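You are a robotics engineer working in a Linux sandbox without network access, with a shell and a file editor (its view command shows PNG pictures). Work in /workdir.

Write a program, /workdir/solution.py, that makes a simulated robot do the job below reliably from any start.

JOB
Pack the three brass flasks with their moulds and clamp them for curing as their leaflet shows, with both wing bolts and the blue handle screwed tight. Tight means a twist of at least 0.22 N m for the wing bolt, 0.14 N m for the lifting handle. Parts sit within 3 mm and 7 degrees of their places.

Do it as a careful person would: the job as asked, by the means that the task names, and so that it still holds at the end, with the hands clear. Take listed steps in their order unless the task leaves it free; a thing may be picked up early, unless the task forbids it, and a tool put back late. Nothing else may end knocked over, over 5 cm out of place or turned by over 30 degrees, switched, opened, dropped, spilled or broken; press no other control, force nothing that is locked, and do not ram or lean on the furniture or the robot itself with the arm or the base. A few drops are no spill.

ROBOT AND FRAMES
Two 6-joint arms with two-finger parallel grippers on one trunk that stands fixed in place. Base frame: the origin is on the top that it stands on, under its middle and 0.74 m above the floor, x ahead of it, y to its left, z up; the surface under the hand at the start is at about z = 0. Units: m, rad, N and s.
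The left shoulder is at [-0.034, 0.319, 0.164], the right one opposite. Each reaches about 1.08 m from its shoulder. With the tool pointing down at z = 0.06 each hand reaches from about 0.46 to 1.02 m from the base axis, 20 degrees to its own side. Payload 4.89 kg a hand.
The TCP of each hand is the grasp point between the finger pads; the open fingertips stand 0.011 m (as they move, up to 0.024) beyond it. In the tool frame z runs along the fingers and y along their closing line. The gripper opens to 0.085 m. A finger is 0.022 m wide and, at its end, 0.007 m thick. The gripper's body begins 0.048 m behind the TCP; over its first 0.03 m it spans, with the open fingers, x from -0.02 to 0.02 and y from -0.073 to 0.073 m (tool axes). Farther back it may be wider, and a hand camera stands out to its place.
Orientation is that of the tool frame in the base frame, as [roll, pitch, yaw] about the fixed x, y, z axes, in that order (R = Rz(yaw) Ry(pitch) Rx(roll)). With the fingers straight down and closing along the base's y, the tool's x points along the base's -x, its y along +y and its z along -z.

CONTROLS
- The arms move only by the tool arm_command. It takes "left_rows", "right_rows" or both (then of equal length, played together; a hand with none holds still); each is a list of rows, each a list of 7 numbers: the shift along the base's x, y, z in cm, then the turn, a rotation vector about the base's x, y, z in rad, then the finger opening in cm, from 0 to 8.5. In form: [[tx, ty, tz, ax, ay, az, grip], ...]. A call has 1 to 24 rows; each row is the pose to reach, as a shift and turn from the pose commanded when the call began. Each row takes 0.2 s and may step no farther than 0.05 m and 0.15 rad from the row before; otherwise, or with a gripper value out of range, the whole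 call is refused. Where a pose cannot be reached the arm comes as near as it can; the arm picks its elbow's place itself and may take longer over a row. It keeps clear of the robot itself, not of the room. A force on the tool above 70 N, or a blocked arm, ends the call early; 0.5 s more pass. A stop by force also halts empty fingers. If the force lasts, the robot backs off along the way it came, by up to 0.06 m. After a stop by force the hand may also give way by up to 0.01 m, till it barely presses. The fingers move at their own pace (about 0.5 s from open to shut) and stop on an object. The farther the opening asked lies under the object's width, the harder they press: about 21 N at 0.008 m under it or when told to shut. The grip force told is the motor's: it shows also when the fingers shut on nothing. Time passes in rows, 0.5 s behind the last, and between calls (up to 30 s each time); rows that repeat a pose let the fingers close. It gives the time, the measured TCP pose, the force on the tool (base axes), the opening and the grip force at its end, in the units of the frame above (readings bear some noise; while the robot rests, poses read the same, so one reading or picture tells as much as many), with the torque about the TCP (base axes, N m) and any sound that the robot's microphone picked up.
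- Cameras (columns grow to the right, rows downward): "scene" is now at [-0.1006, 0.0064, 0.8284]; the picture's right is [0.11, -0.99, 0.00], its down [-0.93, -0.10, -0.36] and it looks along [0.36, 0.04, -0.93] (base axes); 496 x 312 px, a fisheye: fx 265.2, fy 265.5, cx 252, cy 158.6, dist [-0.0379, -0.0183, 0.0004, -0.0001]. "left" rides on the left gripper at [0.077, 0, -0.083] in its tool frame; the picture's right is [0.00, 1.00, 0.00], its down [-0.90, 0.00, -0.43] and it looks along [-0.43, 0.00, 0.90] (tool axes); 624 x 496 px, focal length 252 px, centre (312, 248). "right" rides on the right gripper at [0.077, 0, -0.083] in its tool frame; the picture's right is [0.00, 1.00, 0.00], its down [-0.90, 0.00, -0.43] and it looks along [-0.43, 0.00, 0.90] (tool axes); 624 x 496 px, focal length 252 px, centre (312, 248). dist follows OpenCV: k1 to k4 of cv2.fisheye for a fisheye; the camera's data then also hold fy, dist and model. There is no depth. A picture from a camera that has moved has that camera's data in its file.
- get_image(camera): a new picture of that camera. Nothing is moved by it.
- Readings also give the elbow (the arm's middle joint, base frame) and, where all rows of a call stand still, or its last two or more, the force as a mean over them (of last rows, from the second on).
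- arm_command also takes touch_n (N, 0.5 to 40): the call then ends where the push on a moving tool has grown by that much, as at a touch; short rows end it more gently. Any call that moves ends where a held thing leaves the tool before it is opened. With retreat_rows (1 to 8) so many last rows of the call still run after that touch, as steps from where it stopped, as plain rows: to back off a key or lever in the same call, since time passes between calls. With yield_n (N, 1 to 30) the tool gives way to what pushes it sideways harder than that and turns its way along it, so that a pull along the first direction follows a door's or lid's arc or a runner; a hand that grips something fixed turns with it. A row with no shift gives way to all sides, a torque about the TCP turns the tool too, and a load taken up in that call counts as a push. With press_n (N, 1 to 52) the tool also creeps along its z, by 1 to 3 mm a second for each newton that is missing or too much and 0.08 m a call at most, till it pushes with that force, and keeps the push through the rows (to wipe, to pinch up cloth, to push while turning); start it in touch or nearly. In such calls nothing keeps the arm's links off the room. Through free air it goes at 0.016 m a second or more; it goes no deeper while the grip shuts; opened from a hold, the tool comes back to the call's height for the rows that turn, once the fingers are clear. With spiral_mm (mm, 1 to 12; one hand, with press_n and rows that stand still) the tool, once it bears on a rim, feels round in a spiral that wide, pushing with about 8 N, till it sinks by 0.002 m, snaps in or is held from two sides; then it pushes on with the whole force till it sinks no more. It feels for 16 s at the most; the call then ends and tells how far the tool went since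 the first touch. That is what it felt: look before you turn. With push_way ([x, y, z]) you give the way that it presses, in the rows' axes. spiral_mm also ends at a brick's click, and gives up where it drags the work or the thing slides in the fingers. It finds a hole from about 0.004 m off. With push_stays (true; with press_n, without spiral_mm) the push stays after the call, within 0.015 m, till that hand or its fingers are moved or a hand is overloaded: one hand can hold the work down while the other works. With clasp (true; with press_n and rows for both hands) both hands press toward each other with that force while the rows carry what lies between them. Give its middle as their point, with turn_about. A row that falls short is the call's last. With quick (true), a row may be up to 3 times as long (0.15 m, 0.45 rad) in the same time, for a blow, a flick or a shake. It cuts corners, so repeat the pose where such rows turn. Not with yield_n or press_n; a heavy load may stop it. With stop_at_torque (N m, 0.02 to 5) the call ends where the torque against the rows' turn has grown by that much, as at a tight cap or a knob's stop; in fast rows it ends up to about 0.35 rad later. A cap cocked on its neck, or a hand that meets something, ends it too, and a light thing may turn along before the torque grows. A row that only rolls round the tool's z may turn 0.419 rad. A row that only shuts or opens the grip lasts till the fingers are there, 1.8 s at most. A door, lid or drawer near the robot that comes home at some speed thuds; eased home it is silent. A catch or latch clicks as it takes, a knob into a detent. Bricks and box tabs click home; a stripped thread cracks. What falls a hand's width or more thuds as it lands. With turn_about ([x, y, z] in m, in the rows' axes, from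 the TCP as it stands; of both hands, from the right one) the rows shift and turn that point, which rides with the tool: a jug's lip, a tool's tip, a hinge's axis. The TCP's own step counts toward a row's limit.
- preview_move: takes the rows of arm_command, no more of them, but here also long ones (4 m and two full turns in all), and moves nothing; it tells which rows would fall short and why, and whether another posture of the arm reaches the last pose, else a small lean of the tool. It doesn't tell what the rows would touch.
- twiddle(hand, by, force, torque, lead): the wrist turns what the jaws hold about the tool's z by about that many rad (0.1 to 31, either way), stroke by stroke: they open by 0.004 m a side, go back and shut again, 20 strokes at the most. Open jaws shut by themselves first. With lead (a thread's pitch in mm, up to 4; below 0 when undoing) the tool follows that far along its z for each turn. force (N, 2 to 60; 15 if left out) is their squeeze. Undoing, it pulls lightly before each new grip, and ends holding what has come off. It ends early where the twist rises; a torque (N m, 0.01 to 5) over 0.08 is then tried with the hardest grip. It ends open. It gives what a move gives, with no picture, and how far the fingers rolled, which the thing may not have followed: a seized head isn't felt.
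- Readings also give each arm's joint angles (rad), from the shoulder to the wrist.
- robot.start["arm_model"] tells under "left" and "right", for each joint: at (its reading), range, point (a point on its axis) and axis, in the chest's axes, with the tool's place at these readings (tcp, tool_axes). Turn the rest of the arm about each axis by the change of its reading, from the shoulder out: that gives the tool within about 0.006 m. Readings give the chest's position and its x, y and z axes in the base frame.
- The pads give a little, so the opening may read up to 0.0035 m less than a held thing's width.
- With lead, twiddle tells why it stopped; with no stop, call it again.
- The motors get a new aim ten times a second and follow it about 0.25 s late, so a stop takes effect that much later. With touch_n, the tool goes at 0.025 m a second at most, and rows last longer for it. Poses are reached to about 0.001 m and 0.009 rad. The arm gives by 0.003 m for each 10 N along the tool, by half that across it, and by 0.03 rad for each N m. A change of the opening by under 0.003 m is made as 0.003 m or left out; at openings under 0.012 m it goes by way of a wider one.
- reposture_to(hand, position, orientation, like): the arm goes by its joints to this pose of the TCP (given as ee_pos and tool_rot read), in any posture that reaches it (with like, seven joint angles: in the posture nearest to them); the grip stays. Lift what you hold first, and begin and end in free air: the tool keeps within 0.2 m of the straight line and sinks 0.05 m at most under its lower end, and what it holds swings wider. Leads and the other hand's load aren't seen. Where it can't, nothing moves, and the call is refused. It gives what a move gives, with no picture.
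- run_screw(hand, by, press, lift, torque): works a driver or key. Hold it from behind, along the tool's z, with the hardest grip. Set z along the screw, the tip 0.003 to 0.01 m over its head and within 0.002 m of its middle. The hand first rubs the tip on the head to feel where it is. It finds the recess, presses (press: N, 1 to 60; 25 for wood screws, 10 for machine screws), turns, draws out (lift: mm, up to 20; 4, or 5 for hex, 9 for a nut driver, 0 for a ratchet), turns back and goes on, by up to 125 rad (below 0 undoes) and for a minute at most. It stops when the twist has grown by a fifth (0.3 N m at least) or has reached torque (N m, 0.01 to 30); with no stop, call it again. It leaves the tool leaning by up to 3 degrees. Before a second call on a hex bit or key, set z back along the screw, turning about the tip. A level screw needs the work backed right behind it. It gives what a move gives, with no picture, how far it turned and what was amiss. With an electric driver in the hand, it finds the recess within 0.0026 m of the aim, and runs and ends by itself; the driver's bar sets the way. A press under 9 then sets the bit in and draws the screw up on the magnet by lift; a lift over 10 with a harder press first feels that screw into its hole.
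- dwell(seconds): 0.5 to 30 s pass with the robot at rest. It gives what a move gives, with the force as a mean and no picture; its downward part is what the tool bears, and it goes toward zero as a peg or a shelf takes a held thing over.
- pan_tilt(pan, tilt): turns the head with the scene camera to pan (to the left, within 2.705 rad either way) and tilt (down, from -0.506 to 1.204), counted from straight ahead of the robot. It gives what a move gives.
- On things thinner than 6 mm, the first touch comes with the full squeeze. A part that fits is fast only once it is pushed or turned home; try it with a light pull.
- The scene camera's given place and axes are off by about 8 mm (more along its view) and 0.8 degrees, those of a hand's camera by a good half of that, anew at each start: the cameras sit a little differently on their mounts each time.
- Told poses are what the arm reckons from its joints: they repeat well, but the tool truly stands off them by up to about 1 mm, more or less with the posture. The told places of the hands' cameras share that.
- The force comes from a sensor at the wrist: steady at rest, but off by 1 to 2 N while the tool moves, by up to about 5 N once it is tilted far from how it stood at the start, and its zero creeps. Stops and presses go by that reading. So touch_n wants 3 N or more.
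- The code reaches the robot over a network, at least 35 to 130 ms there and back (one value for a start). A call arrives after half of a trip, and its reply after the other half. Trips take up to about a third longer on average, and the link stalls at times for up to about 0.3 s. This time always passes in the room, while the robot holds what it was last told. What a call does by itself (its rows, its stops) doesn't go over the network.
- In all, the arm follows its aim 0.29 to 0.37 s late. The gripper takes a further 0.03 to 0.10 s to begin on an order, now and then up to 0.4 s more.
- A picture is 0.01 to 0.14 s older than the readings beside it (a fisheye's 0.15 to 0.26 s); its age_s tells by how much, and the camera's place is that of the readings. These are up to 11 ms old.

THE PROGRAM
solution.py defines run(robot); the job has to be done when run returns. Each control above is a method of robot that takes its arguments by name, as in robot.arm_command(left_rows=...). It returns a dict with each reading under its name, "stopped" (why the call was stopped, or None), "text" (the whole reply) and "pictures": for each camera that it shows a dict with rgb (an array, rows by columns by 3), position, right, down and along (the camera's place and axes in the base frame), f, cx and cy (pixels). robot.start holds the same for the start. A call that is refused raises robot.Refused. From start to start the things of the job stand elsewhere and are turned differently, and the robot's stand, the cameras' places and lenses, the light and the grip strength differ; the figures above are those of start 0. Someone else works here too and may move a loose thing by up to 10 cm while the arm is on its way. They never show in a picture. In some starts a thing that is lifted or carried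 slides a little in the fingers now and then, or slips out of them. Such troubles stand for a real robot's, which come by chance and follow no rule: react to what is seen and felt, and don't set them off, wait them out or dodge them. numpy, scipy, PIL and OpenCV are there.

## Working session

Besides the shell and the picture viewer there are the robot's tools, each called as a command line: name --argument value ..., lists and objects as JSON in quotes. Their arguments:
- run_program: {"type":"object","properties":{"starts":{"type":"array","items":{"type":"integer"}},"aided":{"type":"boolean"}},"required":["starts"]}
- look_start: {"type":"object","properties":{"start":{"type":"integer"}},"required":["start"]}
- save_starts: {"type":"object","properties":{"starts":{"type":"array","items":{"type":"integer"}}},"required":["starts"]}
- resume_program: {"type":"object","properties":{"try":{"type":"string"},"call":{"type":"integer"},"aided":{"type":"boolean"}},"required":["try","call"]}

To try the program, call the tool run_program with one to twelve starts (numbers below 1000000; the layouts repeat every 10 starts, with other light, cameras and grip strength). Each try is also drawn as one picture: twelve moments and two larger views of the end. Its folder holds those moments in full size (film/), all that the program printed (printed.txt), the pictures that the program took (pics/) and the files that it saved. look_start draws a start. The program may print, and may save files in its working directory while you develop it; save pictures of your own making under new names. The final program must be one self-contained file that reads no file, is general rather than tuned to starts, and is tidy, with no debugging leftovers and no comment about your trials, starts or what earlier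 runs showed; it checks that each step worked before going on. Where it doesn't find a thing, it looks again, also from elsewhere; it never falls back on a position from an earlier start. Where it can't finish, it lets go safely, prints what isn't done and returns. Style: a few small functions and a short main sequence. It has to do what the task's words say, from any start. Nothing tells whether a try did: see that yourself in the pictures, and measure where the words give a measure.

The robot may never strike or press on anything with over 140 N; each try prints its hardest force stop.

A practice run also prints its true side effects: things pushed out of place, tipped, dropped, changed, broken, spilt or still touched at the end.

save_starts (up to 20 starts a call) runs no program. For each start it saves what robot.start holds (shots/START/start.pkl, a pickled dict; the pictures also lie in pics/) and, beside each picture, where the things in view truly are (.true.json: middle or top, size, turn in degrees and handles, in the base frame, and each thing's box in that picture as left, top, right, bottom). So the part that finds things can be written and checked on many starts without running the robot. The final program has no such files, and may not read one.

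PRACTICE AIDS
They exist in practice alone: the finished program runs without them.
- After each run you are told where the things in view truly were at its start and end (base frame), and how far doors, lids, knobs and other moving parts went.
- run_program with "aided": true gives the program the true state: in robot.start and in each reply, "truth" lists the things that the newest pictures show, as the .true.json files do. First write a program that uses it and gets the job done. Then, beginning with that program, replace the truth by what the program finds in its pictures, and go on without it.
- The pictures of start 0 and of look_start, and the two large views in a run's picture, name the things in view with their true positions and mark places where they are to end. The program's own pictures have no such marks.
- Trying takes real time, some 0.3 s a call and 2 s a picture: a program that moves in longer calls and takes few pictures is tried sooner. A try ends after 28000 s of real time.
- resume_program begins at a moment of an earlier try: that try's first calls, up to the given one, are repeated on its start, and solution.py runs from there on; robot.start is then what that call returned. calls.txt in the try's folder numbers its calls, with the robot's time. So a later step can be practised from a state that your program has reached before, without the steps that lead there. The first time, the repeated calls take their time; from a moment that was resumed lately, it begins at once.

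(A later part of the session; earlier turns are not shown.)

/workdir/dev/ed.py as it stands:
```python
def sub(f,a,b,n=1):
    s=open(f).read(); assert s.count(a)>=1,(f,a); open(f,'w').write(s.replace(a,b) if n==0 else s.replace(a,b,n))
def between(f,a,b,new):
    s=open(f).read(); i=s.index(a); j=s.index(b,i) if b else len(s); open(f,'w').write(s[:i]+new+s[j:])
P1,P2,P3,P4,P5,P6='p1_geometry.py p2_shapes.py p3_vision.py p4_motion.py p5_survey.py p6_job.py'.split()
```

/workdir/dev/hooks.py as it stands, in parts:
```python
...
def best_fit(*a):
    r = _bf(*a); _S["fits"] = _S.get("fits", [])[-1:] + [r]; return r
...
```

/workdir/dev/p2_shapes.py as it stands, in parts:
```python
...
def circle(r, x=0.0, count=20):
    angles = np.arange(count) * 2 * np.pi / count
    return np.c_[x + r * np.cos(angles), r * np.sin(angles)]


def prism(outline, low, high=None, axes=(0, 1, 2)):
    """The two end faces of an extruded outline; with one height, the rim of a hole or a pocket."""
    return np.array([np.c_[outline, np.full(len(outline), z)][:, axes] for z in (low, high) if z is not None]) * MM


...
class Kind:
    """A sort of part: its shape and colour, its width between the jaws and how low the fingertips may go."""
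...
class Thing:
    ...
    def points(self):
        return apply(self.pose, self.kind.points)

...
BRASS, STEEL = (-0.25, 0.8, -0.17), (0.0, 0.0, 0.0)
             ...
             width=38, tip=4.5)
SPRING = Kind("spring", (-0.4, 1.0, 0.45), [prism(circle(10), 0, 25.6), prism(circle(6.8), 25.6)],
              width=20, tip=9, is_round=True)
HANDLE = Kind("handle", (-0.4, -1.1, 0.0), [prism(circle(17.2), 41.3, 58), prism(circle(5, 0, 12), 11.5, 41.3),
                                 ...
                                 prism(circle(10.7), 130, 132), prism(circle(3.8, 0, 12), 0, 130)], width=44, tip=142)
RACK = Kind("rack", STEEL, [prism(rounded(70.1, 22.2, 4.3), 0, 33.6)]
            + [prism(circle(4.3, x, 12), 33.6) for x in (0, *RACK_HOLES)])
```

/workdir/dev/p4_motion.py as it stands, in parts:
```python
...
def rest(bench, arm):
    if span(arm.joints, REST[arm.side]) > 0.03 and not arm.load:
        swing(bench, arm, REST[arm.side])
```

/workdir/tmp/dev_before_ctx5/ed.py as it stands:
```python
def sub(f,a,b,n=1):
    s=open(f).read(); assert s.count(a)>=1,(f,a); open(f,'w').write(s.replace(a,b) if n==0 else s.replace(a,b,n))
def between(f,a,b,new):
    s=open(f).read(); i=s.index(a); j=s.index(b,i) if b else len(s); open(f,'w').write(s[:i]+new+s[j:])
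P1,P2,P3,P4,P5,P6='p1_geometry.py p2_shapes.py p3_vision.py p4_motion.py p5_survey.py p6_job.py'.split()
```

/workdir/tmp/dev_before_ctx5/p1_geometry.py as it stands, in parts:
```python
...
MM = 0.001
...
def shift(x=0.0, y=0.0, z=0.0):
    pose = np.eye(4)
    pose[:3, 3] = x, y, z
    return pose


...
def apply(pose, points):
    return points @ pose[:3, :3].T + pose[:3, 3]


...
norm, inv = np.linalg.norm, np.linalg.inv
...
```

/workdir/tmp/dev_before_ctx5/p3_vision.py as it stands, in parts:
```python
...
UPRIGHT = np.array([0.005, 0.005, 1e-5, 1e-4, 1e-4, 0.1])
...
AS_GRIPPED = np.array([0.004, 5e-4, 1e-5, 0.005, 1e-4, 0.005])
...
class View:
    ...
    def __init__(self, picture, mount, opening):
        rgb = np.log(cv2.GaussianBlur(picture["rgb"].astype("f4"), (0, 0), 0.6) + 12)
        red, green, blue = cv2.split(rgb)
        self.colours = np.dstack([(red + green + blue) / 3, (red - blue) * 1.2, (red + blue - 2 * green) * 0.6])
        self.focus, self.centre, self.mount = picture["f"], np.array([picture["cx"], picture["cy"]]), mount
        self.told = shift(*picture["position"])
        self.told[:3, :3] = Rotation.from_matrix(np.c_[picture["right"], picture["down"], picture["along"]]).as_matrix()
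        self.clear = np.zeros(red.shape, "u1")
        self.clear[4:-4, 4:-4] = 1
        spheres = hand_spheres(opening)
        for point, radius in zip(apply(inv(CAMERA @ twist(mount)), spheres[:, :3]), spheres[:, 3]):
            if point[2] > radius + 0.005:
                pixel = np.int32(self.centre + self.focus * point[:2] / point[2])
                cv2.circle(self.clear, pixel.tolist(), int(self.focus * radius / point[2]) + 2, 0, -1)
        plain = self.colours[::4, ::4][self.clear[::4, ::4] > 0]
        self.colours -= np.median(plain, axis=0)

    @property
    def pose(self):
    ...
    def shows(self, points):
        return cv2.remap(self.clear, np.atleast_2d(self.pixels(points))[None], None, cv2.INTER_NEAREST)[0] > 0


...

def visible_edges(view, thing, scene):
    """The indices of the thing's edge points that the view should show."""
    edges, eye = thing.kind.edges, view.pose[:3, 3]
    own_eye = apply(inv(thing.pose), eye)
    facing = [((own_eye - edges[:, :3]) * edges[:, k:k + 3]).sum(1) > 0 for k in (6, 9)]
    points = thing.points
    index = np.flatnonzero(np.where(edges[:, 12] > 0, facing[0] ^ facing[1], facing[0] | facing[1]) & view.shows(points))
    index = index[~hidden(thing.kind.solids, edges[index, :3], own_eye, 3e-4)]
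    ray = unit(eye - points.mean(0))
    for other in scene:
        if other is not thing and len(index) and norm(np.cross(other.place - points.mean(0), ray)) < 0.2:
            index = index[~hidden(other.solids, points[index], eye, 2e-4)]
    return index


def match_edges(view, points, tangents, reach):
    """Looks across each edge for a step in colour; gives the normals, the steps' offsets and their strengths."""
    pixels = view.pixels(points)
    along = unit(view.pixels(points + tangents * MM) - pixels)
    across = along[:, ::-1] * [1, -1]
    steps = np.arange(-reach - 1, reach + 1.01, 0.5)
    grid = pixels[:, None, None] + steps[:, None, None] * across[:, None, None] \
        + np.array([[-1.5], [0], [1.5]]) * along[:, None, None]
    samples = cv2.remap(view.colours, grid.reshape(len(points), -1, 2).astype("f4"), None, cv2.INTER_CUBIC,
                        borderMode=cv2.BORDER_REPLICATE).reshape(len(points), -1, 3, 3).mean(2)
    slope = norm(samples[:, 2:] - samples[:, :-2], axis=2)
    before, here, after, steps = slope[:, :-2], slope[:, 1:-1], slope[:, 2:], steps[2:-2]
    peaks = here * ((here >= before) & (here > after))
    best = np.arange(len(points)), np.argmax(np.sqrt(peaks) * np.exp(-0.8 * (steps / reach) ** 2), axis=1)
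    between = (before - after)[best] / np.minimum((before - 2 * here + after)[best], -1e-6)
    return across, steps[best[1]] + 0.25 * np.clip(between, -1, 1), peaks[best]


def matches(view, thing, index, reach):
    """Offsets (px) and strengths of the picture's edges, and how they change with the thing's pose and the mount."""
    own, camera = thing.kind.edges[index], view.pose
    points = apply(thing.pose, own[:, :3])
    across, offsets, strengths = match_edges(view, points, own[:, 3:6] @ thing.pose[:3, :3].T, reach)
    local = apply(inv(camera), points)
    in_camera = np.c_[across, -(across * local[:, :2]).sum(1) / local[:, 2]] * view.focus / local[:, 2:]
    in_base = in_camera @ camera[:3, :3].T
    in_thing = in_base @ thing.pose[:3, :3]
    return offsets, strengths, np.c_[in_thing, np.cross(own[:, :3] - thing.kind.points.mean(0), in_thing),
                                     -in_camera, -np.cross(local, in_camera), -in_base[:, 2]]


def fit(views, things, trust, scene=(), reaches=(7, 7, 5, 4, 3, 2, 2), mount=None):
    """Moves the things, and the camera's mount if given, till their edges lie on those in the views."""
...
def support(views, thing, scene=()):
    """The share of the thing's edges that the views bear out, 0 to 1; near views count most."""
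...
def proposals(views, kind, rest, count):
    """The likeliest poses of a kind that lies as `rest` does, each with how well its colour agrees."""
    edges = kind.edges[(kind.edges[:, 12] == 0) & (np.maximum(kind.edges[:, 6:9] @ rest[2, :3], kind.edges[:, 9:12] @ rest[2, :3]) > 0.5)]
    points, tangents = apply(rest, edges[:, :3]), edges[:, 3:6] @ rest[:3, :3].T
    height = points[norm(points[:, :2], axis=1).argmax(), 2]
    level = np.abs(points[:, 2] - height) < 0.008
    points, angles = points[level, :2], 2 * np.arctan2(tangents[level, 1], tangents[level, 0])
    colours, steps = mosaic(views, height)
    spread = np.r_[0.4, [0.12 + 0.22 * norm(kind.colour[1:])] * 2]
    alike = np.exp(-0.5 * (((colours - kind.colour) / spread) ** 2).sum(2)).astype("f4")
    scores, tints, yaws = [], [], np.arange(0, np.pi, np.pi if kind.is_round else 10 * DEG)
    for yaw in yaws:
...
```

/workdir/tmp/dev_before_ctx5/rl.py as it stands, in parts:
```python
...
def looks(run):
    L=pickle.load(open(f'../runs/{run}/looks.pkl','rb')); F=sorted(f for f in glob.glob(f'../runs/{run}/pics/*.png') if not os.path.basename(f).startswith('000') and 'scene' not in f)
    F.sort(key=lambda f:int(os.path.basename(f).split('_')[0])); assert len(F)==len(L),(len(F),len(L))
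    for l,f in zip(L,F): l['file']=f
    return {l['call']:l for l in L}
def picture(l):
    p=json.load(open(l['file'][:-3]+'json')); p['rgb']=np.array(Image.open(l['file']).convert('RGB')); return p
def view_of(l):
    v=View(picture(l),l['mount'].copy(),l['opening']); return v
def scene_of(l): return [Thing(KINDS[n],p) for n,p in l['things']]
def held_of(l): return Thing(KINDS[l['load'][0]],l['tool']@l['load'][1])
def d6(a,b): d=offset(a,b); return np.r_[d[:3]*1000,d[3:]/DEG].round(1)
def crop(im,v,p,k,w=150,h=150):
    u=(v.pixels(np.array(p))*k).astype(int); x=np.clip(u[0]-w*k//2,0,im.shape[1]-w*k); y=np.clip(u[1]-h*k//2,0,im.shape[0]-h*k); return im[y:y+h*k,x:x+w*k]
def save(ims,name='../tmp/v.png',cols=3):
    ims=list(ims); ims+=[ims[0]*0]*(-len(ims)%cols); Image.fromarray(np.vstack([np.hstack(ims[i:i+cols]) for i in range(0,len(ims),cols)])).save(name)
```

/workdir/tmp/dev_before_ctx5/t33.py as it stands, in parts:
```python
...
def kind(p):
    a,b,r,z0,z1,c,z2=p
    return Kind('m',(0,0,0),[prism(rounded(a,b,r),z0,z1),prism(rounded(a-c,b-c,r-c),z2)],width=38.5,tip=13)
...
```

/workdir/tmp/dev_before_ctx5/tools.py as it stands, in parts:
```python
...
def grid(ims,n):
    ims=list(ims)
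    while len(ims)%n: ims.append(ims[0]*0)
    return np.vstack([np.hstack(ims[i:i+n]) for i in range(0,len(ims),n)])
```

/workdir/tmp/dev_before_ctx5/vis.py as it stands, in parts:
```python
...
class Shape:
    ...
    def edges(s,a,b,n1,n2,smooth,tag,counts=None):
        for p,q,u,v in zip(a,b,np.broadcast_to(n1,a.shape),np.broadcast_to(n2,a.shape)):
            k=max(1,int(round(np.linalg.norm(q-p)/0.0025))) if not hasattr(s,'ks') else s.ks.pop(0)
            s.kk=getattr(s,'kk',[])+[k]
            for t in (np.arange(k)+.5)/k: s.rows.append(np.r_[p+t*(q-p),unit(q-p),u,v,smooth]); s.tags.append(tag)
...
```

```bash
cd /workdir/dev; cat t38.py t39.py t40.py t15.py t11.py par.sh x8.py
```

```text
from rl import *
ims=[]
for run,c in (('026_start11',227),('026_start11',241),('026_start19',231),('026_start8',282),('026_start8',287),('026_start14',253)):
    L=looks(run); l=L[c]; v=view_of(l); h=held_of(l)
    im=cv2.resize(picture(l)['rgb'],None,fx=4,fy=4,interpolation=cv2.INTER_CUBIC)
    ims.append(crop(im,v,h.place,4,110,150))
save(ims,cols=3)
from rl import *
ims=[]
for run,c in (('026_start5',87),('026_start5',93),('026_start15',179),('026_start19',428),('026_start19',429),('026_start5',448)):
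    L=looks(run); c=min(L,key=lambda k:abs(k-c)); l=L[c]; v=view_of(l); sc=scene_of(l); h=[held_of(l)] if l['load'] else []
    print(run,c,l['load'] and l['load'][1][:3,3]*1000)
    ims.append(draw(v,[sc[i] for i in l['packed']]+h+[t for t in sc if t.kind is LID],sc+h,k=1))
save(ims,cols=3)
from rl import *
ims=[]
L=looks('026_start19'); print([c for c in L if c>375])
cs=[c for c in L if 403<c<460]
for c in cs[:6]:
    l=L[c]; v=view_of(l); sc=scene_of(l); P=[sc[i] for i in l['packed']]; h=[held_of(l)] if l['load'] else []
    top=P[13:]; w=Thing(as_one(top),np.eye(4)); fit([v],[w],UPRIGHT,h)
    for p in top: p.pose=w.pose@p.pose
    pl=top[0]; col=apply(pl.pose,np.outer(POSTS,[MM,0,0])); col=col[col[:,1].argmin()]
    print(c,l['side'],'collar',col*1000,[(t['name'][-6:],t['centre'],t['yaw'],t['tilt']) for t in l['truth'] if t['centre'][2]>.145 and 'handle' not in t['name']], h and h[0].place*1000)
    ims.append(crop(draw(v,top+h,sc+h,k=3),v,col+[0,0,.03],3,200,200))
save(ims,cols=3)
from t11 import *
def stack(run):
    L=pickle.load(open(f'../runs/{run}/looks.pkl','rb')); 
    for l in L[::-1]:
        T=l['truth']; B=[t for t in T if 'base' in t['name']]
        if not B: continue
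        B=B[0]; S=[t for t in T if norm(np.array(t['centre'][:2])-B['centre'][:2])<.07]
        if len(S)<12: continue
        R=turn('z',-B['yaw']*DEG)[:3,:3]
        for t in sorted(S,key=lambda t:t['centre'][2]): print('  %-18s'%t['name'],((R@(np.array(t['centre'])-[*B['centre'][:2],0]))*1000).round(1),'%.1f'%((t['yaw']-B['yaw']+90)%180-90),t.get('tilt'))
        print(len(T),l['call']); return
if __name__=='__main__':
  for r in sys.argv[1:]: stack(r)
from t10 import *
import lib
KINDS={k.name:k for k in [*KIT,BOLT,RACK]}
def load(s,R):
    b=R.bench=Bench(R); T,b.room=pickle.load(open(f'../tmp/world{s}.pkl','rb')); b.things=[Thing(KINDS[n],p) for n,p in T]; b.packed=b.loose(BASE); return b
class V: pass
def look(arm): v=V(); v.tool=arm.aim; return v
def sb(bench,arm,own):
    bolt = arm.aim @ arm.load.pose
    angles = [(heading(arm.aim) / DEG + way * yaw, tilt) for yaw in (90, 120, 60, 140, 40) for way in (1, -1) for tilt in (40, 25)]
    v=views_from(bench, bench.other(arm), vantages(bolt[:3, 3], 0.3, angles), 1)[0]; rest(bench,bench.other(arm))
    out.append('side%+.0f'%(((heading(v.tool)-heading(arm.aim))/DEG+180)%360-180))
def stub():
    sd=lib.set_down; lib.set_down=lambda *a:sd(*a) or True
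    Arm.look=look; lib.visible_edges=lambda *a:[]; Arm.feel_for_hole=lambda a:None; lib.sight_load=lambda v,l:None; lib.find_screw=lambda v,t:None; lib.sight_bolt=sb; lib.fit=lambda *a,**k:None; lib.support=lambda *a,**k:1
    def sv(b): room=b.room; b.room=Bench(b.left.robot).room; travel(b,b.left,OVERVIEW[0]); b.right.sweep(b.right.joints,READY); rest(b,b.right); b.room=room; rest(b,b.left); out.append('rv%d'%len(views_from(b,b.right,vantages(b.packed[0].place),9)))
    lib.survey=sv; lib.recover=lambda b:None
    n=[0]; do=lib.draw_out
    def draw_out(b,arm,path):
        t=min(b.things,key=lambda t:norm(t.place[:2]-path[4][:2,3])); w=(path[5]-path[4])[:3,3]; do(b,arm,path); t.pose=shift(*w*(1-.012/norm(w)))@t.pose; out.append('DRAW%s%s yaw%.0f tilt%.0f'%(arm.side[0],w.round(3),heading(path[0])/DEG,np.arccos(-path[0][2,2])/DEG))
    lib.draw_out=draw_out
    def st(arm,kind,angle,torque,free):
        arm.roll(angle,0); n[0]+=1; return n[0]%2==0
    lib.stroke=st
    tk=lib.take
    def take(b,t,p):
        sp=Space(b,p.arm,REST[b.other(p.arm).side]); tl=np.arcsin(-p.grip[0,2]); d=(p.grip-grip_on(t.kind,tl))[:3,3]*1000; pin=sp.pinch_at(approach(t.pose@p.spin@p.grip,p.aside),hand_spheres(p.opening))
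        out.append(t.kind.name[:3]+('R' if p.arm.side=='right' else '')+('%+.0f'%(tl/DEG) if abs(tl)>.01 else '')+('x%.0f'%d[0] if abs(d[0])>1 else '')+('s' if p.aside else '')+('^' if d[2]>1 else '')+('n' if p.opening<t.kind.width+.008 else '')+('(%.0f)'%pin if pin>2.5 else ''))
        return tk(b,t,p)
    lib.take=take; tg=lib.reach_screw
    def gs(b,t): a,x=tg(b,t); out.append('turn:'+a.side[0]); return a,x
    lib.reach_screw=gs
out=[]
if __name__=='__main__':
  stub()
  for s in map(int,sys.argv[1:]):
    R=Fake(s); b=load(s,R); out.clear(); t0=time.time()
    try: pack_and_clamp(b); res='ok'
    except Failed as e: res='FAIL '+str(e)
    print(s,res,'t %.0f cpu %.0f'%(R.t,time.time()-t0),' '.join(out),flush=True)
export OMP_NUM_THREADS=1 OPENBLAS_NUM_THREADS=1; cd /workdir/dev; (timeout 560 python3 $1 ${2:-0 1 2 3 4} > ../tmp/o1.txt 2>&1 & timeout 560 python3 $1 ${3:-5 6 7 8 9} > ../tmp/o2.txt 2>&1; wait); cat ../tmp/o1.txt ../tmp/o2.txt

def _tr(*names): return " ".join("%s %s/%s/%s" % (t["name"].split()[-1], np.array(t["centre"]) * 1000, t["yaw"], t["tilt"]) for t in _S["truth"] if any(n in t["name"] for n in names) and t["centre"][2] > .1)
def pack_and_clamp(b):
    survey(b); plate = b.packed[-1]
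    seat = functools.partial(seat_for, plate, 14, -60, b.packed[0])
    plan = take_one(b, SPRING, seat()); arm = plan.arm
    for aside in [(0, 0), (0, 0), (.0015, 0), (0, .0015), (-.0015, 0), (0, -.0015), (.002, .002), (-.002, -.002), (0, 0)]:
        view = hover(b, arm, seat() @ plan.end_spin); refit_stack(view, b, Thing(SPRING, view.tool @ arm.load.pose)); _log(_tr("spring", "plate"))
        above = arm.aim; pose = seat() @ plan.end_spin @ shift(*aside) @ inv(arm.load.pose)
        arm.line(shift(z=.012) @ pose); arm.line(shift(z=-.006) @ pose, touch_n=4)
        _log("aside", aside, "touch", _d(seat() @ plan.end_spin, arm.pose @ arm.load.pose), arm.read("force"))
        if arm.pose[2, 3] - pose[2, 3] > .003:
            arm.send([np.zeros(6)] * 2, press_n=4, spiral_mm=3, push_way=[0, 0, -1]); arm.aim = arm.pose
            _log("   spiral", _d(seat() @ plan.end_spin, arm.pose @ arm.load.pose), arm.read("force"), arm.reading["stopped"])
        arm.look(); _log("     ", _tr("spring", "plate"))
        arm.line(shift(z=above[2, 3] - arm.aim[2, 3]) @ arm.aim)
```

```bash
cd /workdir/dev; cat lib.py t10.py; cat tools.py | head -60; grep -n "spring\|sight_load" ../runs/026_start11/log.txt | tail -50
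```

```text
import sys,pickle,json,time,os
sys.path.insert(0,'/workdir')
from dev.tools import gain,grid
for _f in os.environ.get('PARTS','p1_geometry p2_shapes p3_vision').split(): exec(compile(open(f'/workdir/dev/{_f}.py').read(),_f,'exec'))
np.set_printoptions(precision=4,suppress=True,linewidth=200)
def things_of(r): return r['truth']['things'] if isinstance(r['truth'],dict) else r['truth']
def true_things(s):
    seen={}
    for c in ['scene','right','left']:
        for t in json.load(open(f'/workdir/shots/{s}/pics/000_{c}.true.json'))['things']: seen[(t['name'],tuple(t['centre']))]=t
    for _,r in pickle.load(open(f'/workdir/runs/006_start{s}/log.pkl','rb')):
        for t in things_of(r): seen[(t['name'],tuple(t['centre']))]=t
    return list(seen.values())
def load_views(s,mount,tags=('survey',)):
    return [View(r['pictures']['left'],mount,.085) for t,r in pickle.load(open(f'/workdir/runs/006_start{s}/log.pkl','rb')) if t in tags]
def draw(view,things,scene=(),k=2):
    im=np.clip(np.exp(np.dstack([view.colours[...,0]+view.colours[...,1]/2.4+view.colours[...,2]/3.6,view.colours[...,0]-view.colours[...,2]/1.8,view.colours[...,0]-view.colours[...,1]/2.4+view.colours[...,2]/3.6]))*135-12,0,255).astype('u1')
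    im=cv2.resize(im,None,fx=k,fy=k,interpolation=cv2.INTER_CUBIC)
    for t in things:
        ix=visible_edges(view,t,scene)
        if len(ix):
            for u in view.pixels(apply(t.pose,t.kind.points[ix])): 
                x,y=int(round((u[0]+.5)*k-.5)),int(round((u[1]+.5)*k-.5)); im[y:y+2,x:x+2]=(255,0,255)
    return im
from t9 import *
def why(sp,q,h):
    if q is None: print('unreachable'); return
    tool,links=forward(sp.side,q); hand=carried(tool,h); own=np.vstack([hand,links])
    H=np.maximum(sp.solids[...,:3]@own[:,:3].T+sp.solids[...,3:],0); g=np.hypot(H[:,:20].max(1),H[:,20:].max(1))/own[:,3]
    i,j=np.unravel_index(g.argmin(),g.shape); a=apart(own,sp.spheres)/own[:,3]; c=apart(hand,np.vstack([sp.pedestal,links[:20]]))/hand[:,3]
    k=a.argmin(); print('solid',i,'sphere',j,'of',len(hand),own[j],'%.2f'%g.min(),'| spheres %.2f'%a.min(),own[k],sp.spheres[(cdist(own[k:k+1,:3],sp.spheres[:,:3])-sp.spheres[:,3]).argmin()],'| self %.2f'%c.min())
if __name__=='__main__':
    b=Bench(Fake(0)); travel(b,b.left,OVERVIEW[0]); sp=Space(b,b.right); h=b.right.hand
    for f in np.linspace(0,1,5): why(sp,READY*(1-f)+f*REST['right'],h)
import numpy as np,cv2,pickle,glob,json
np.set_printoptions(precision=4,suppress=True,linewidth=200)
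def proj(p,P):
    d=P-p['position']; x,y,z=d@p['right'],d@p['down'],d@p['along']
    if p.get('model')=='fisheye':
        r=np.hypot(x,y); th=np.arctan2(r,z); k=p['dist']
        td=th*(1+k[0]*th**2+k[1]*th**4+k[2]*th**6+k[3]*th**8)
        return p['cx']+p['f']*td*x/r,p['cy']+p['fy']*td*y/r,z
    return p['cx']+p['f']*x/z,p['cy']+p['f']*y/z,z
def top(p,z=0,xr=(0.8,0.0),yr=(0.3,-0.8),res=0.002):
    xs=np.arange(xr[0],xr[1],-res); ys=np.arange(yr[0],yr[1],-res)
    P=np.stack(np.broadcast_arrays(xs[:,None],ys[None,:],z),-1)
    u,v,w=proj(p,P); u[w<0.01]=-5
    return cv2.remap(p['rgb'][...,::-1].copy(),u.astype('f4'),v.astype('f4'),cv2.INTER_LINEAR)
def gain(i,t=130):
    m=np.median(i[i.sum(-1)>0]); return np.clip(i*(t/m),0,255).astype(np.uint8)
def grid(ims,n):
    ims=list(ims)
    while len(ims)%n: ims.append(ims[0]*0)
    return np.vstack([np.hstack(ims[i:i+n]) for i in range(0,len(ims),n)])
8:  48  108.3 sight_load lower half s 0.67/0.69 slid [-0.4 -0.1 -0.  -0.1 -0. ] (free [-0.5 -0.5 -0.1]) err [-0.8  0.6  0.7] yaw 0.2 tilt 0
17:  62  130.2 sight_load yellow mould s 0.78/0.79 slid [ 0.4  0.  -0.  -0.  -0. ] (free [ 0.4 -0.  -0.1]) err [-0.8  0.1 -0.9] yaw -0.1 tilt 0
26:  76  150.8 sight_load upper half s 0.67/0.77 slid [-0.  -0.1 -0.  -0.  -0. ] (free [-0.7 -1.   0.7]) err [0.  1.2 0.2] yaw 0.0 tilt 0
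35:  89  171.2 sight_load lid s 0.74/0.74 slid [-0.4 -0.1  0.   0.   0. ] (free [-0.4  0.   0.2]) err [-0.2  0.2  0.2] yaw -0.0 tilt 0
44: 103  190.9 sight_load lower half s 0.69/0.68 slid [-0.6 -0.  -0.   0.  -0. ] (free [-0.5 -0.2 -0.3]) err [-0.4  0.9 -0.5] yaw 0.2 tilt 0
53: 116  214.4 sight_load blue mould s 0.80/0.80 slid [-0.6 -0.1  0.   0.   0. ] (free [-0.7 -0.2  0.3]) err [-0.5  0.8 -0.1] yaw 0.2 tilt 0
62: 129  233.6 sight_load upper half s 0.66/0.77 slid [-0.4 -0.1 -1.1  0.   1.2] (free [-0.4 -1.1  1.2]) err [-0.4  0.9 -0.7] yaw 0.0 tilt 0
71: 142  257.4 sight_load lid s 0.74/0.73 slid [-0.3 -0.  -0.   0.  -0. ] (free [-0.6 -0.7  0.9]) err [-0.3 -0.2  0.1] yaw 0.0 tilt 0
80: 157  278.5 sight_load lower half s 0.63/0.67 slid [ 0.2 -0.1 -0.   0.  -0. ] (free [-0.1 -0.8  0.6]) err [-0.4  0.1 -0.1] yaw 0.2 tilt 0
89: 171  299.9 sight_load pink mould s 0.81/0.82 slid [-0.3 -0.1  0.   0.  -0. ] (free [-0.1  0.2 -0.2]) err [-0.5 -0.5 -0.4] yaw 0.1 tilt 0
98: 184  319.3 sight_load upper half s 0.71/0.77 slid [-0.  -0.1 -0.   0.1  0. ] (free [-0.5 -0.6  0.8]) err [-0.3  0.8 -0.3] yaw 0.2 tilt 0
107: 198  339.5 sight_load lid s 0.79/0.82 slid [ 0.4 -0.1 -0.  -0.  -0. ] (free [ 0.1 -0.6  0.2]) err [0.  0.4 1.1] yaw 0.2 tilt 0
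116: 214  361.5 sight_load pressure plate s 0.54/0.58 slid [ 0.2 -0.   0.   0.   0. ] (free [ 0.2  0.5 -0.1]) err [-0.2  1.3 -0.4] yaw -0.5 tilt 0
122: 219  369.0 == spring pressure plate 14 -60
123: 221  372.5 refit spring s 0.77 moved [-0.3 -0.4  1.1] err [-0.1  0.1 -0.2] yaw 23.5 tilt 0
124: 225  379.5 take spring left cost 0.1 tilt -0 aside 0 w 0.0197 g 26.7
125: 227  383.2 sight_load spring s 0.43/0.73 slid [-1.9  0.2 -2.2  0.   3.3] (free [-1.9 -2.2  3.3]) err [-0.8 -0.9 -2.3] yaw 23.3 tilt 0
129: 232  390.0 refit spring 0.4 s 0.41 moved [ 0.5  2.1 -0. ] err [ -1.5 -21.2   2. ] yaw 1.4 tilt 90
130: 232  390.0 install spring pressure plate 14 -60 on carrier [ -1.3 -58.6  -0.1] on base [ -1.2 -58.4 180. ]
131: 232  390.0 == spring pressure plate 14 60
132: 234  393.4 refit spring s 0.76 moved [-0.3 -0.2  0.9] err [-0.6  0.5 -0.2] yaw -6.0 tilt 0
133: 238  399.8 take spring left cost 0.0 tilt -0 aside 0 w 0.0208 g 22.1
134: 241  403.7 sight_load spring s 0.64/0.73 slid [ 0.2  0.  -0.  -0.   0. ] (free [-5.2 -5.9 19.6]) err [-0.1  0.9 -0.1] yaw -5.6 tilt 0
140: 246  410.4 refit spring 0.4 s 0.62 moved [ 0.4 -1.   2.5] err [-0.2  0.2 -1. ] yaw -3.0 tilt 0
141: 246  410.4 install spring pressure plate 14 60 on carrier [ 2.1 59.2  2.6] on base [   2.3   59.1 -177.3]
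145: 256  426.7 sight_load handle s 0.79/0.85 slid [-0.4 -0.2  0.  -0.1  0. ] (free [-19.7   7.8  27.2]) 
```

```bash
cd /workdir/dev; cat t9.py | head -40; cat > t41.py <<'E'
from rl import *
ims=[]
for run in ('026_start11','026_start12','026_start13','026_start16','026_start10','026_start8'):
    L=looks(run); cs=[c for c in L if L[c]['load'] and L[c]['load'][0]=='spring']; ks=sorted(L)
    c=cs[0]; n=[k for k in ks if k>c and not L[k]['load']][0]; p=ks[ks.index(c)-1]
    for k in (p,c,n):
        l=L[k]; v=view_of(l); sc=scene_of(l)
        h=held_of(l) if l['load'] else min((t for t in sc if t.kind is SPRING),key=lambda t:norm(t.place-l['tool'][:3,3]))
        im=cv2.resize(picture(l)['rgb'],None,fx=3,fy=3,interpolation=cv2.INTER_CUBIC)
        ims.append(crop(im,v,h.points.mean(0),3,80,100))
save(ims,cols=6)
E
python3 t41.py
```

```text
import os; os.environ['PARTS']='p1_geometry p2_shapes p3_vision p4_motion p5_survey p6_job'
from lib import *
class Fake:
    def __init__(s,start):
        s.start=dict(pickle.load(open(f'../shots/{start}/start.pkl','rb'))); s.start.pop('pictures',None); s.r=dict(s.start); s.t=0; s.cmd={}
        for side in('left','right'):
            P=shift(*s.r[side+'_ee_pos']); P[:3,:3]=Rotation.from_euler('xyz',s.r[side+'_tool_rot']).as_matrix(); s.cmd[side]=P
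    def arm_command(s,**kw):
        for side in('left','right'):
            if side+'_rows' in kw:
                rows=np.array(kw[side+'_rows']); assert len(rows)<=24; P=[s.cmd[side]]+[moved(s.cmd[side],r[:6]/[100,100,100,1,1,1]) for r in rows]
                for a,b in zip(P,P[1:]): d=offset(a,b); assert norm(d[:3])<.05 and (norm(d[3:])<.15 or norm(d[3:5])<1e-3),d
                P=s.cmd[side]=P[-1]; q=inverse(side,P); assert q is not None
                s.r.update({side+'_ee_pos':P[:3,3],side+'_tool_rot':Rotation.from_matrix(P[:3,:3]).as_euler('xyz'),side+'_joint angles':np.insert(q,2,0),side+'_grip_width':rows[-1,6]/100+(.008 if s.bench and getattr(s.bench,side).gripping else 0),'stopped':None}); s.t+=.2*len(rows)+.6
        return dict(s.r)
    bench=None
    def get_image(s,camera): return {'pictures':{camera:s.pics.pop(0) if s.pics else s.blank}}
if __name__=='__main__':
  W={}
  for s in map(int,sys.argv[1:]):
    L=pickle.load(open(f'../runs/006_start{s}/log.pkl','rb')); R=Fake(s); R.pics=[r['pictures']['left'] for t,r in L if t in('survey','calib')]; R.blank=R.pics[-1]; b=Bench(R); t0=time.time()
    cal=calibrate
    def calibrate(bench,arm,views=()):
        if arm.side=='left': cal(bench,arm,views); print(' left t %.0f'%R.t,end='')
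        else: rest(bench,bench.left); print(' right views',len(views_from(bench,arm,vantages(bench.packed[0].place),9)),end='')
    survey(b); calibrate=cal
    T=true_things(s); KEY={'base':'base','lower half':'lower','upper half':'upper','lid':'lid','pressure plate':'plate'}
    err=[min(norm(np.array(t['centre'][:2])-th.place[:2]) for t in T if KEY[th.kind.name] in t['name'])*1000 for th in b.things if th.kind.name in KEY]
    print('\n',s,len(b.things),'mount',(b.left.mount*1000).round(1),'err %.1f/%.1f'%(np.mean(err),max(err)),'wall,board,others',[round(float(np.abs(r[:20,3]).min()),3) for r in b.room[1:]],b.room[2][3].round(3),'t %.0f cpu %.0f'%(R.t,time.time()-t0))
    pickle.dump(([(t.kind.name,t.pose) for t in b.things],b.room),open(f'../tmp/world{s}.pkl','wb'))
```

View /workdir/tmp/v.png

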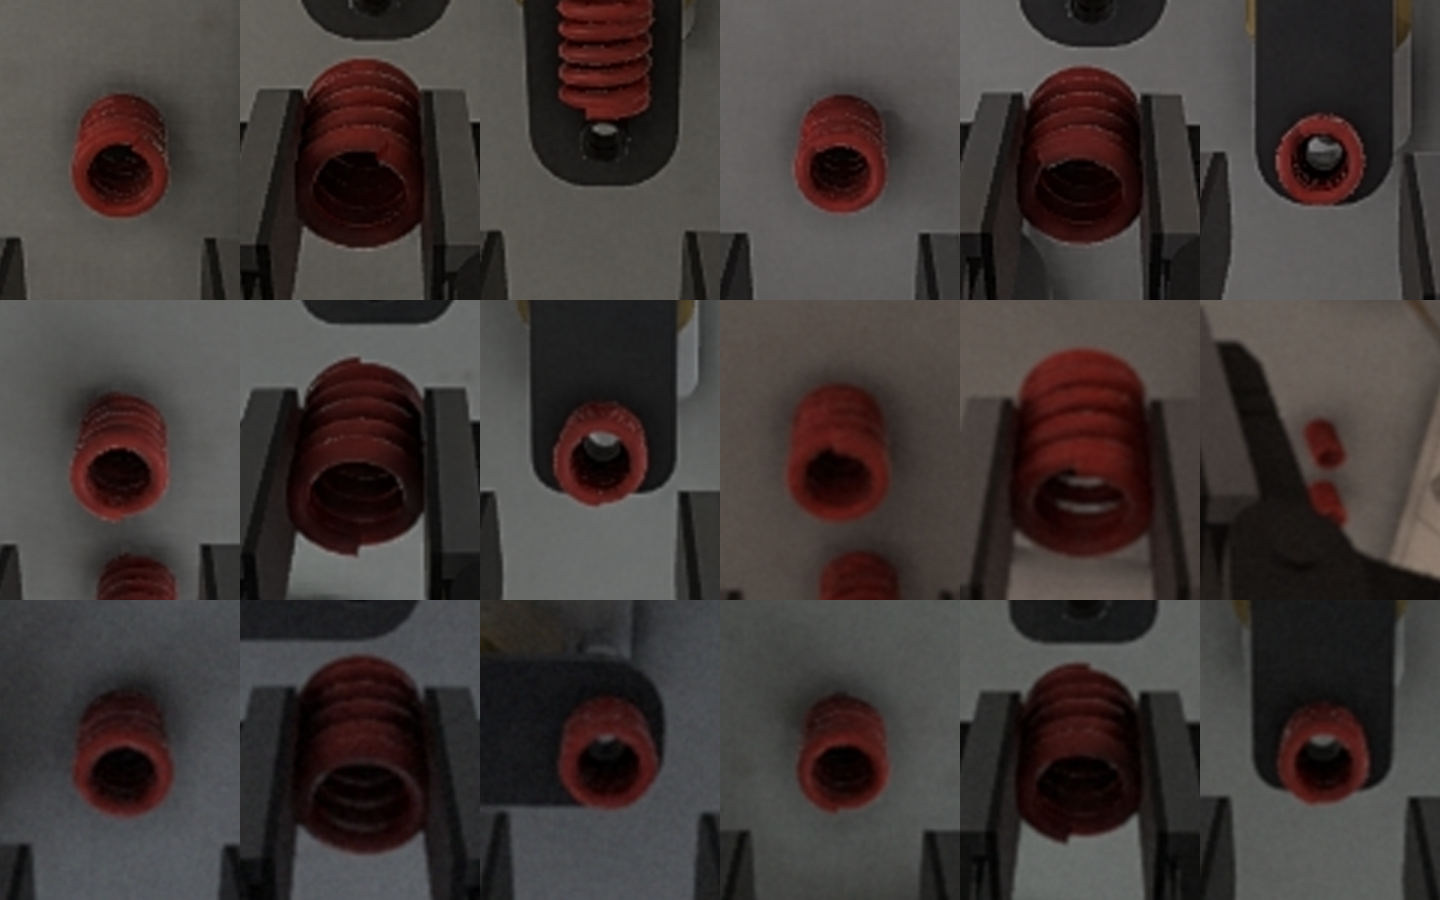

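```bash
cd /workdir/dev; cat > e19.py <<'E'
from ed import *
sub(P2,'''RACK = Kind(''','''SPRING.edges[:, 12] = 1  # The coils draw lines all over it, so only its outline is of use.
RACK = Kind(''')
sub(P2,'''SPRING = Kind("spring", (-0.4, 1.0, 0.45), [prism(circle(10), 0, 25.6), prism(circle(6.8), 25.6)],
              width=20, tip=9, is_round=True)''','''SPRING = Kind("spring", (-0.4, 1.0, 0.45), [prism(circle(10), 0, 25.6)], width=20, tip=9, is_round=True)''')
sub(P3,'''        self.colours -= np.median(plain, axis=0)
''','''        self.colours -= np.median(plain, axis=0)
        self.redness = np.clip(self.colours @ np.float32([0, 0.42, 0.83]), 0.15, 0.45)
''')
sub(P3,'''def visible_edges(view, thing, scene):''','''def facing(edges, rays):
    """Which edges show along the rays to the eye, if nothing hides them."""
    one, other = ((rays * edges[:, k:k + 3]).sum(1) > 1e-6 for k in (6, 9))
    return np.where(edges[:, 12] > 0, one ^ other, one | other)


def visible_edges(view, thing, scene):''')
sub(P3,'''    facing = [((own_eye - edges[:, :3]) * edges[:, k:k + 3]).sum(1) > 0 for k in (6, 9)]
    points = thing.points
    index = np.flatnonzero(np.where(edges[:, 12] > 0, facing[0] ^ facing[1], facing[0] | facing[1]) & view.shows(points))
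''','''    points = thing.points
    index = np.flatnonzero(facing(edges, own_eye - edges[:, :3]) & view.shows(points))
''')
sub(P3,'def match_edges(view, points, tangents, reach):','def match_edges(view, image, points, tangents, reach):')
sub(P3,'samples = cv2.remap(view.colours, grid','samples = cv2.remap(image, grid')
sub(P3,'.reshape(len(points), -1, 3, 3).mean(2)','.reshape(*grid.shape[:3], -1).mean(2)')
sub(P3,'''    across, offsets, strengths = match_edges(view, points, own''','''    image = view.redness if thing.kind is SPRING else view.colours
    across, offsets, strengths = match_edges(view, image, points, own''')
sub(P3,'''    edges = kind.edges[(kind.edges[:, 12] == 0) & (np.maximum(kind.edges[:, 6:9] @ rest[2, :3], kind.edges[:, 9:12] @ rest[2, :3]) > 0.5)]
''','''    edges = kind.edges[facing(kind.edges, rest[2, :3])]
''')
E
python3 e19.py; cat > t42.py <<'E'
from rl import *
def truth(l,t,key='spring'):
    c=apply(t.pose,np.array([0,0,t.kind.points[:,2].max()/2])); T=[x for x in l['truth'] if key in x['name']]
    if not T: return ''
    x=min(T,key=lambda x:norm(np.array(x['centre'])-c)); return '%s t%s'%(((c-x['centre'])*1000).round(1),x['tilt'])
np.set_printoptions(precision=1,suppress=True,linewidth=200)
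if __name__=='__main__':
  for run in sorted(glob.glob('../runs/026*'))+['../runs/027_start18'][:0]:
    run=os.path.basename(run); L=looks(run); ks=sorted(L)
    for i,c in enumerate(ks):
        l=L[c]
        if not(l['load'] and l['load'][0]=='spring' and not L[ks[i-1]]['load']): continue
        p=L[ks[i-1]]; v=view_of(p); sc=scene_of(p); t=min((t for t in sc if t.kind is SPRING),key=lambda t:norm(t.place-p['tool'][:3,3])); a=t.pose
        fit([v],[t],UPRIGHT,sc); s='table %.2f %s %s'%(support([v],t,sc),d6(a,t.pose)[:2],truth(p,t))
        v=view_of(l); h=held_of(l); a=h.pose; fit([v],[h],AS_GRIPPED); s+=' | grip %.2f x%.1f %s'%(support([v],h),(inv(a)@h.pose)[0,3]*1000,truth(l,h))
        h,sc_=best_fit([v],SPRING,[shift(z=-z*MM)@a for z in (0,4,8)],np.array([5e-5,5e-4,.004,.005,1e-4,.005]),[]); s+=' | slid %.2f z%.1f'%(sc_,(inv(a)@h.pose)[2,3]*1000)
        h,sc_=best_fit([v],SPRING,[shift(z=-z*MM)@a for z in (0,4,8)],np.array([4e-3,5e-4,.004,.005,1e-4,.005]),[]); s+=' | xz %.2f %s'%(sc_,(inv(a)@h.pose)[[0,2],3]*1000)
        print(run[4:],c,s)
E
python3 t42.py
```

```text
start10 255 table 0.71 [0. 0.] [ 0.2  0.4 -0.2] t0 | grip 0.42 x-1.2 [-1.7  0.2  0.4] t0 | slid 0.56 z-1.3 | xz 0.73 [-4.3 -5.5]
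start10 268 table 0.82 [-0.5 -0. ] [-0.6  0.2 -0.2] t0 | grip 0.44 x-0.8 [-1.3  0.4 -0.4] t0 | slid 0.49 z-1.4 | xz 0.63 [-3.2 -4.5]
start11 227 table 0.79 [-0.5 -0.8] [-0.3 -0.3 -0.2] t0 | grip 0.43 x-0.3 [-0.9 -0.1 -0.1] t0 | slid 0.58 z-1.1 | xz 0.77 [-2.5 -3.8]
start11 241 table 0.78 [-0.4 -0.5] [-0.7  0.2 -0.2] t0 | grip 0.75 x-0.2 [-0.   0.5 -0.1] t0 | slid 0.74 z0.0 | xz 0.78 [-0.8 -0.8]
start12 233 table 0.76 [-0.2 -0.1] [ 0.7 -0.1 -0.2] t0 | grip 0.58 x0.1 [ 0.4 -0.2 -1. ] t0 | slid 0.66 z-0.7 | xz 0.73 [-2.6 -3.5]
start12 246 table 0.85 [-0.5  0.1] [-0.5 -0.1 -0.2] t0 | grip 0.73 x0.1 [-0.1 -0.8  0. ] t0 | slid 0.77 z-0.4 | xz 0.77 [-0.7 -1.1]
start13 249 table 0.73 [0.4 1.1] [ 0.8  1.2 -0.2] t0 | grip 0.30 x-1.0 [0.5 1.6 0.4] t0 | slid 0.35 z-0.2 | xz 0.58 [-3.7 -4.3]
start13 263 table 0.76 [0.5 1. ] [ 0.9  0.7 -0.2] t0 | grip 0.52 x-0.3 [1.  0.3 0.1] t0 | slid 0.52 z0.1 | xz 0.60 [-1.9 -2. ]
start14 253 table 0.76 [0.4 1.1] [ 0.2  1.  -0.2] t0 | grip 0.49 x-0.2 [ 0.   0.5 -0.3] t0 | slid 0.58 z-0.3 | xz 0.65 [-3.  -2.7]
start14 266 table 0.70 [-0.   0.7] [ 0.1  0.6 -0.2] t0 | grip 0.28 x-1.4 [ 0.1  0.7 -0.3] t0 | slid 0.39 z0.4 | xz 0.63 [-4.9 -4.6]
start15 455 table 0.77 [ 0.3 -0.3] [ 0.9 -0.7 -0.2] t0 | grip 0.43 x-0.4 [ 0.5 -0.7  0. ] t0 | slid 0.52 z-0.5 | xz 0.79 [-3.6 -4.2]
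start15 469 table 0.78 [-0.3 -0.2] [ 0.6 -0.9 -0.2] t0 | grip 0.51 x-0.7 [ 0.9 -0.3 -0.2] t1 | slid 0.57 z0.5 | xz 0.61 [-3.7 -3.2]
start16 277 table 0.69 [-0.7 -0.3] [-0.2 -1.  -0.2] t0 | grip 0.34 x-0.3 [-0.3 -1.   0.3] t0 | slid 0.48 z-0.9 | xz 0.56 [-3.3 -3.3]
start16 305 table 0.66 [-0.6  0.5] [ 0.4 -0.8 -0.2] t0 | grip 0.49 x0.4 [-0.4 -1.1 -0.4] t0 | slid 0.52 z-0.5 | xz 0.56 [-3.  -2.6]
start16 334 table 0.67 [-0.7  0.5] [ 0.3 -0.1 -0.2] t0 | grip 0.47 x-0.5 [ 0.3 -0.7 -0.2] t1 | slid 0.57 z0.1 | xz 0.61 [-3.2 -2.2]
start16 364 table 0.65 [-0.1  0.1] [ 0.8 -0.6 -0.2] t0 | grip 0.50 x0.4 [-0.7 -1.  -0.6] t0 | slid 0.51 z-0.4 | xz 0.55 [-2.9 -2.4]
start16 394 table 0.67 [0.1 0.1] [ 0.4 -0.3 -0.2] t0 | grip 0.53 x-0.4 [ 0.2 -0.4 -0.3] t0 | slid 0.58 z0.2 | xz 0.57 [-3.3 -2.1]
start16 422 table 0.66 [-0.4  0.1] [-0.2 -0.6 -0.2] t0 | grip 0.48 x-0.3 [-0.  -0.9  0.2] t0 | slid 0.54 z-0.0 | xz 0.60 [-3.2 -2.3]
start17 267 table 0.74 [-0.7 -0.5] [ 0.1  0.6 -0.2] t0 | grip 0.53 x-0.2 [ 0.2  0.8 -0.3] t0 | slid 0.49 z0.1 | xz 0.71 [-4.5 -4.2]
start17 409 table 0.71 [-0.8 -0.4] [ 0.6  1.5 -0.2] t0 | grip 0.37 x0.2 [-0.3  0.7 -0.1] t0 | slid 0.49 z-0.7 | xz 0.61 [-4.  -4.7]
start18 231 table 0.77 [-1.  -0.4] [-1.4  0.3 -0.2] t0 | grip 0.34 x0.1 [-0.2  0.5  0.1] t1 | slid 0.51 z-0.6 | xz 0.58 [-3.4 -4.2]
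start18 245 table 0.85 [-0.8 -0.6] [-1.4 -0.2 -0.2] t0 | grip 0.59 x-0.3 [-0.   0.2 -0.1] t0 | slid 0.59 z0.1 | xz 0.66 [-1.3 -1.3]
start19 231 table 0.69 [-0.6  0.1] [ 0.7 -0.1 -0.2] t0 | grip 0.48 x-0.7 [-0.1 -1.   0.3] t0 | slid 0.57 z-2.1 | xz 0.73 [-4.1 -6.4]
start19 244 table 0.73 [-1.1 -0.4] [ 0.4 -1.3 -0.2] t0 | grip 0.62 x0.2 [ 0.  -1.1 -0.7] t0 | slid 0.59 z-0.4 | xz 0.61 [ 0.1 -0.2]
start5 295 table 0.71 [-0.5  0. ] [ 0.7 -1.  -0.2] t0 | grip 0.46 x0.1 [-0.1 -0.2 -0. ] t0 | slid 0.55 z-0.5 | xz 0.62 [-3.3 -3.8]
start5 308 table 0.73 [-0.1 -0.1] [ 0.9 -0.9 -0.2] t0 | grip 0.54 x-0.1 [-0.  -1.  -0.2] t0 | slid 0.62 z-0.2 | xz 0.69 [-2.1 -2.3]
start8 269 table 0.74 [-0.3  0.1] [-0.2  0.7 -0.2] t0 | grip 0.32 x-0.5 [-0.4  1.4 -0.3] t0 | slid 0.28 z-1.8 | xz 0.46 [-2.8 -3.9]
start8 282 table 0.76 [-0.1  0.3] [ 0.3  1.3 -0.2] t0 | grip 0.43 x-0.3 [ 0.9  1.4 -0.1] t0 | slid 0.44 z0.4 | xz 0.44 [-1. -1.]
```

```bash
cd /workdir/dev; cat > t43.py <<'E'
from t42 import *
D=[]
for run in sorted(glob.glob('../runs/026*')):
    run=os.path.basename(run); L=looks(run); ks=sorted(L)
    for i,c in enumerate(ks):
        l=L[c]
        if not(l['load'] and l['load'][0]=='spring' and not L[ks[i-1]]['load']): continue
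        D.append((L[ks[i-1]],view_of(L[ks[i-1]]),l,view_of(l)))
for r,lo,hi in [(10,0,25.6),(10,1,24.6),(10,1.5,24.6),(10,2,25),(10,1.5,24),(10,.5,24),(9.7,1,24.6),(9.7,.5,25),(10.3,1.5,24.2),(10.3,2,24)]:
    K=Kind('s',STEEL,[prism(circle(r),lo,hi)]); K.edges[:,12]=1; SPRING.edges,SPRING.points,SPRING.solids=K.edges,K.points,K.solids
    R=[]
    for p,pv,l,v in D:
        sc=scene_of(p); t=min((t for t in sc if t.kind is SPRING),key=lambda t:norm(t.place-p['tool'][:3,3])); fit([pv],[t],UPRIGHT,sc)
        c=t.place; x=min((x for x in p['truth'] if 'spring' in x['name']),key=lambda x:norm(x['centre']-c)); e=p['tool'][:3,0]@((c-x['centre'])*[1,1,0])*1000
        h=held_of(l); a=h.pose; fit([v],[h],AS_GRIPPED); c=apply(h.pose,np.array([0,0,.013])); x=min((x for x in l['truth'] if 'spring' in x['name']),key=lambda x:norm(x['centre']-c)); e2=l['tool'][:3,0]@((c-x['centre'])*[1,1,0])*1000
        R.append([support([pv],t,sc),e,support([v],h),e2])
    R=np.array(R); print(r,lo,hi,'mean',R.mean(0).round(2).tolist(),'min',R.min(0).round(2).tolist(),'sd',R.std(0).round(2).tolist())
E
python3 t43.py
```

```text
10 0 25.6 mean [0.74, -0.49, 0.48, -0.49] min [0.65, -1.32, 0.28, -1.67] sd [0.05, 0.56, 0.11, 0.67]
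10 1 24.6 mean [0.71, -0.59, 0.66, -0.72] min [0.59, -1.48, 0.38, -1.72] sd [0.07, 0.53, 0.13, 0.49]
10 1.5 24.6 mean [0.7, -0.43, 0.65, -0.53] min [0.56, -1.37, 0.42, -1.58] sd [0.08, 0.53, 0.13, 0.49]
10 2 25 mean [0.72, -0.22, 0.66, -0.19] min [0.59, -1.18, 0.38, -1.25] sd [0.08, 0.54, 0.13, 0.48]
10 1.5 24 mean [0.65, -0.46, 0.58, -0.66] min [0.48, -1.5, 0.35, -1.8] sd [0.1, 0.54, 0.14, 0.52]
10 0.5 24 mean [0.67, -0.83, 0.63, -1.14] min [0.52, -1.72, 0.4, -2.14] sd [0.09, 0.53, 0.14, 0.52]
9.7 1 24.6 mean [0.47, -0.34, 0.54, -0.57] min [0.31, -1.48, 0.3, -1.68] sd [0.1, 0.56, 0.15, 0.52]
9.7 0.5 25 mean [0.52, -0.52, 0.59, -0.64] min [0.4, -1.44, 0.33, -1.67] sd [0.09, 0.54, 0.11, 0.51]
10.3 1.5 24.2 mean [0.88, -0.69, 0.68, -0.79] min [0.8, -1.62, 0.4, -1.79] sd [0.04, 0.54, 0.14, 0.48]
10.3 2 24 mean [0.85, -0.6, 0.64, -0.69] min [0.74, -1.6, 0.44, -1.74] sd [0.05, 0.54, 0.13, 0.47]
```

```bash
cd /workdir/dev; sed -i 's/for r,lo,hi in \[.*\]:/for r,lo,hi in [(10.3,2,24.5),(10.3,2.5,24.7),(10.3,2.5,25),(10.45,2.5,24.5),(10.45,3,24.8),(10.2,2.2,24.8),(10.3,3,25)]:/' t43.py; python3 t43.py
```

```text
10.3 2 24.5 mean [0.89, -0.5, 0.68, -0.49] min [0.81, -1.46, 0.4, -1.51] sd [0.04, 0.55, 0.14, 0.47]
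10.3 2.5 24.7 mean [0.89, -0.34, 0.68, -0.23] min [0.82, -1.33, 0.41, -1.27] sd [0.04, 0.55, 0.13, 0.46]
10.3 2.5 25 mean [0.9, -0.26, 0.67, -0.11] min [0.8, -1.24, 0.39, -1.13] sd [0.04, 0.55, 0.15, 0.47]
10.45 2.5 24.5 mean [0.92, -0.46, 0.66, -0.37] min [0.8, -1.45, 0.4, -1.37] sd [0.04, 0.56, 0.14, 0.48]
10.45 3 24.8 mean [0.92, -0.27, 0.66, -0.07] min [0.79, -1.29, 0.35, -1.08] sd [0.05, 0.56, 0.15, 0.48]
10.2 2.2 24.8 mean [0.85, -0.33, 0.68, -0.26] min [0.75, -1.31, 0.42, -1.3] sd [0.05, 0.54, 0.13, 0.47]
10.3 3 25 mean [0.89, -0.15, 0.67, 0.07] min [0.82, -1.17, 0.41, -0.98] sd [0.04, 0.55, 0.14, 0.46]
```

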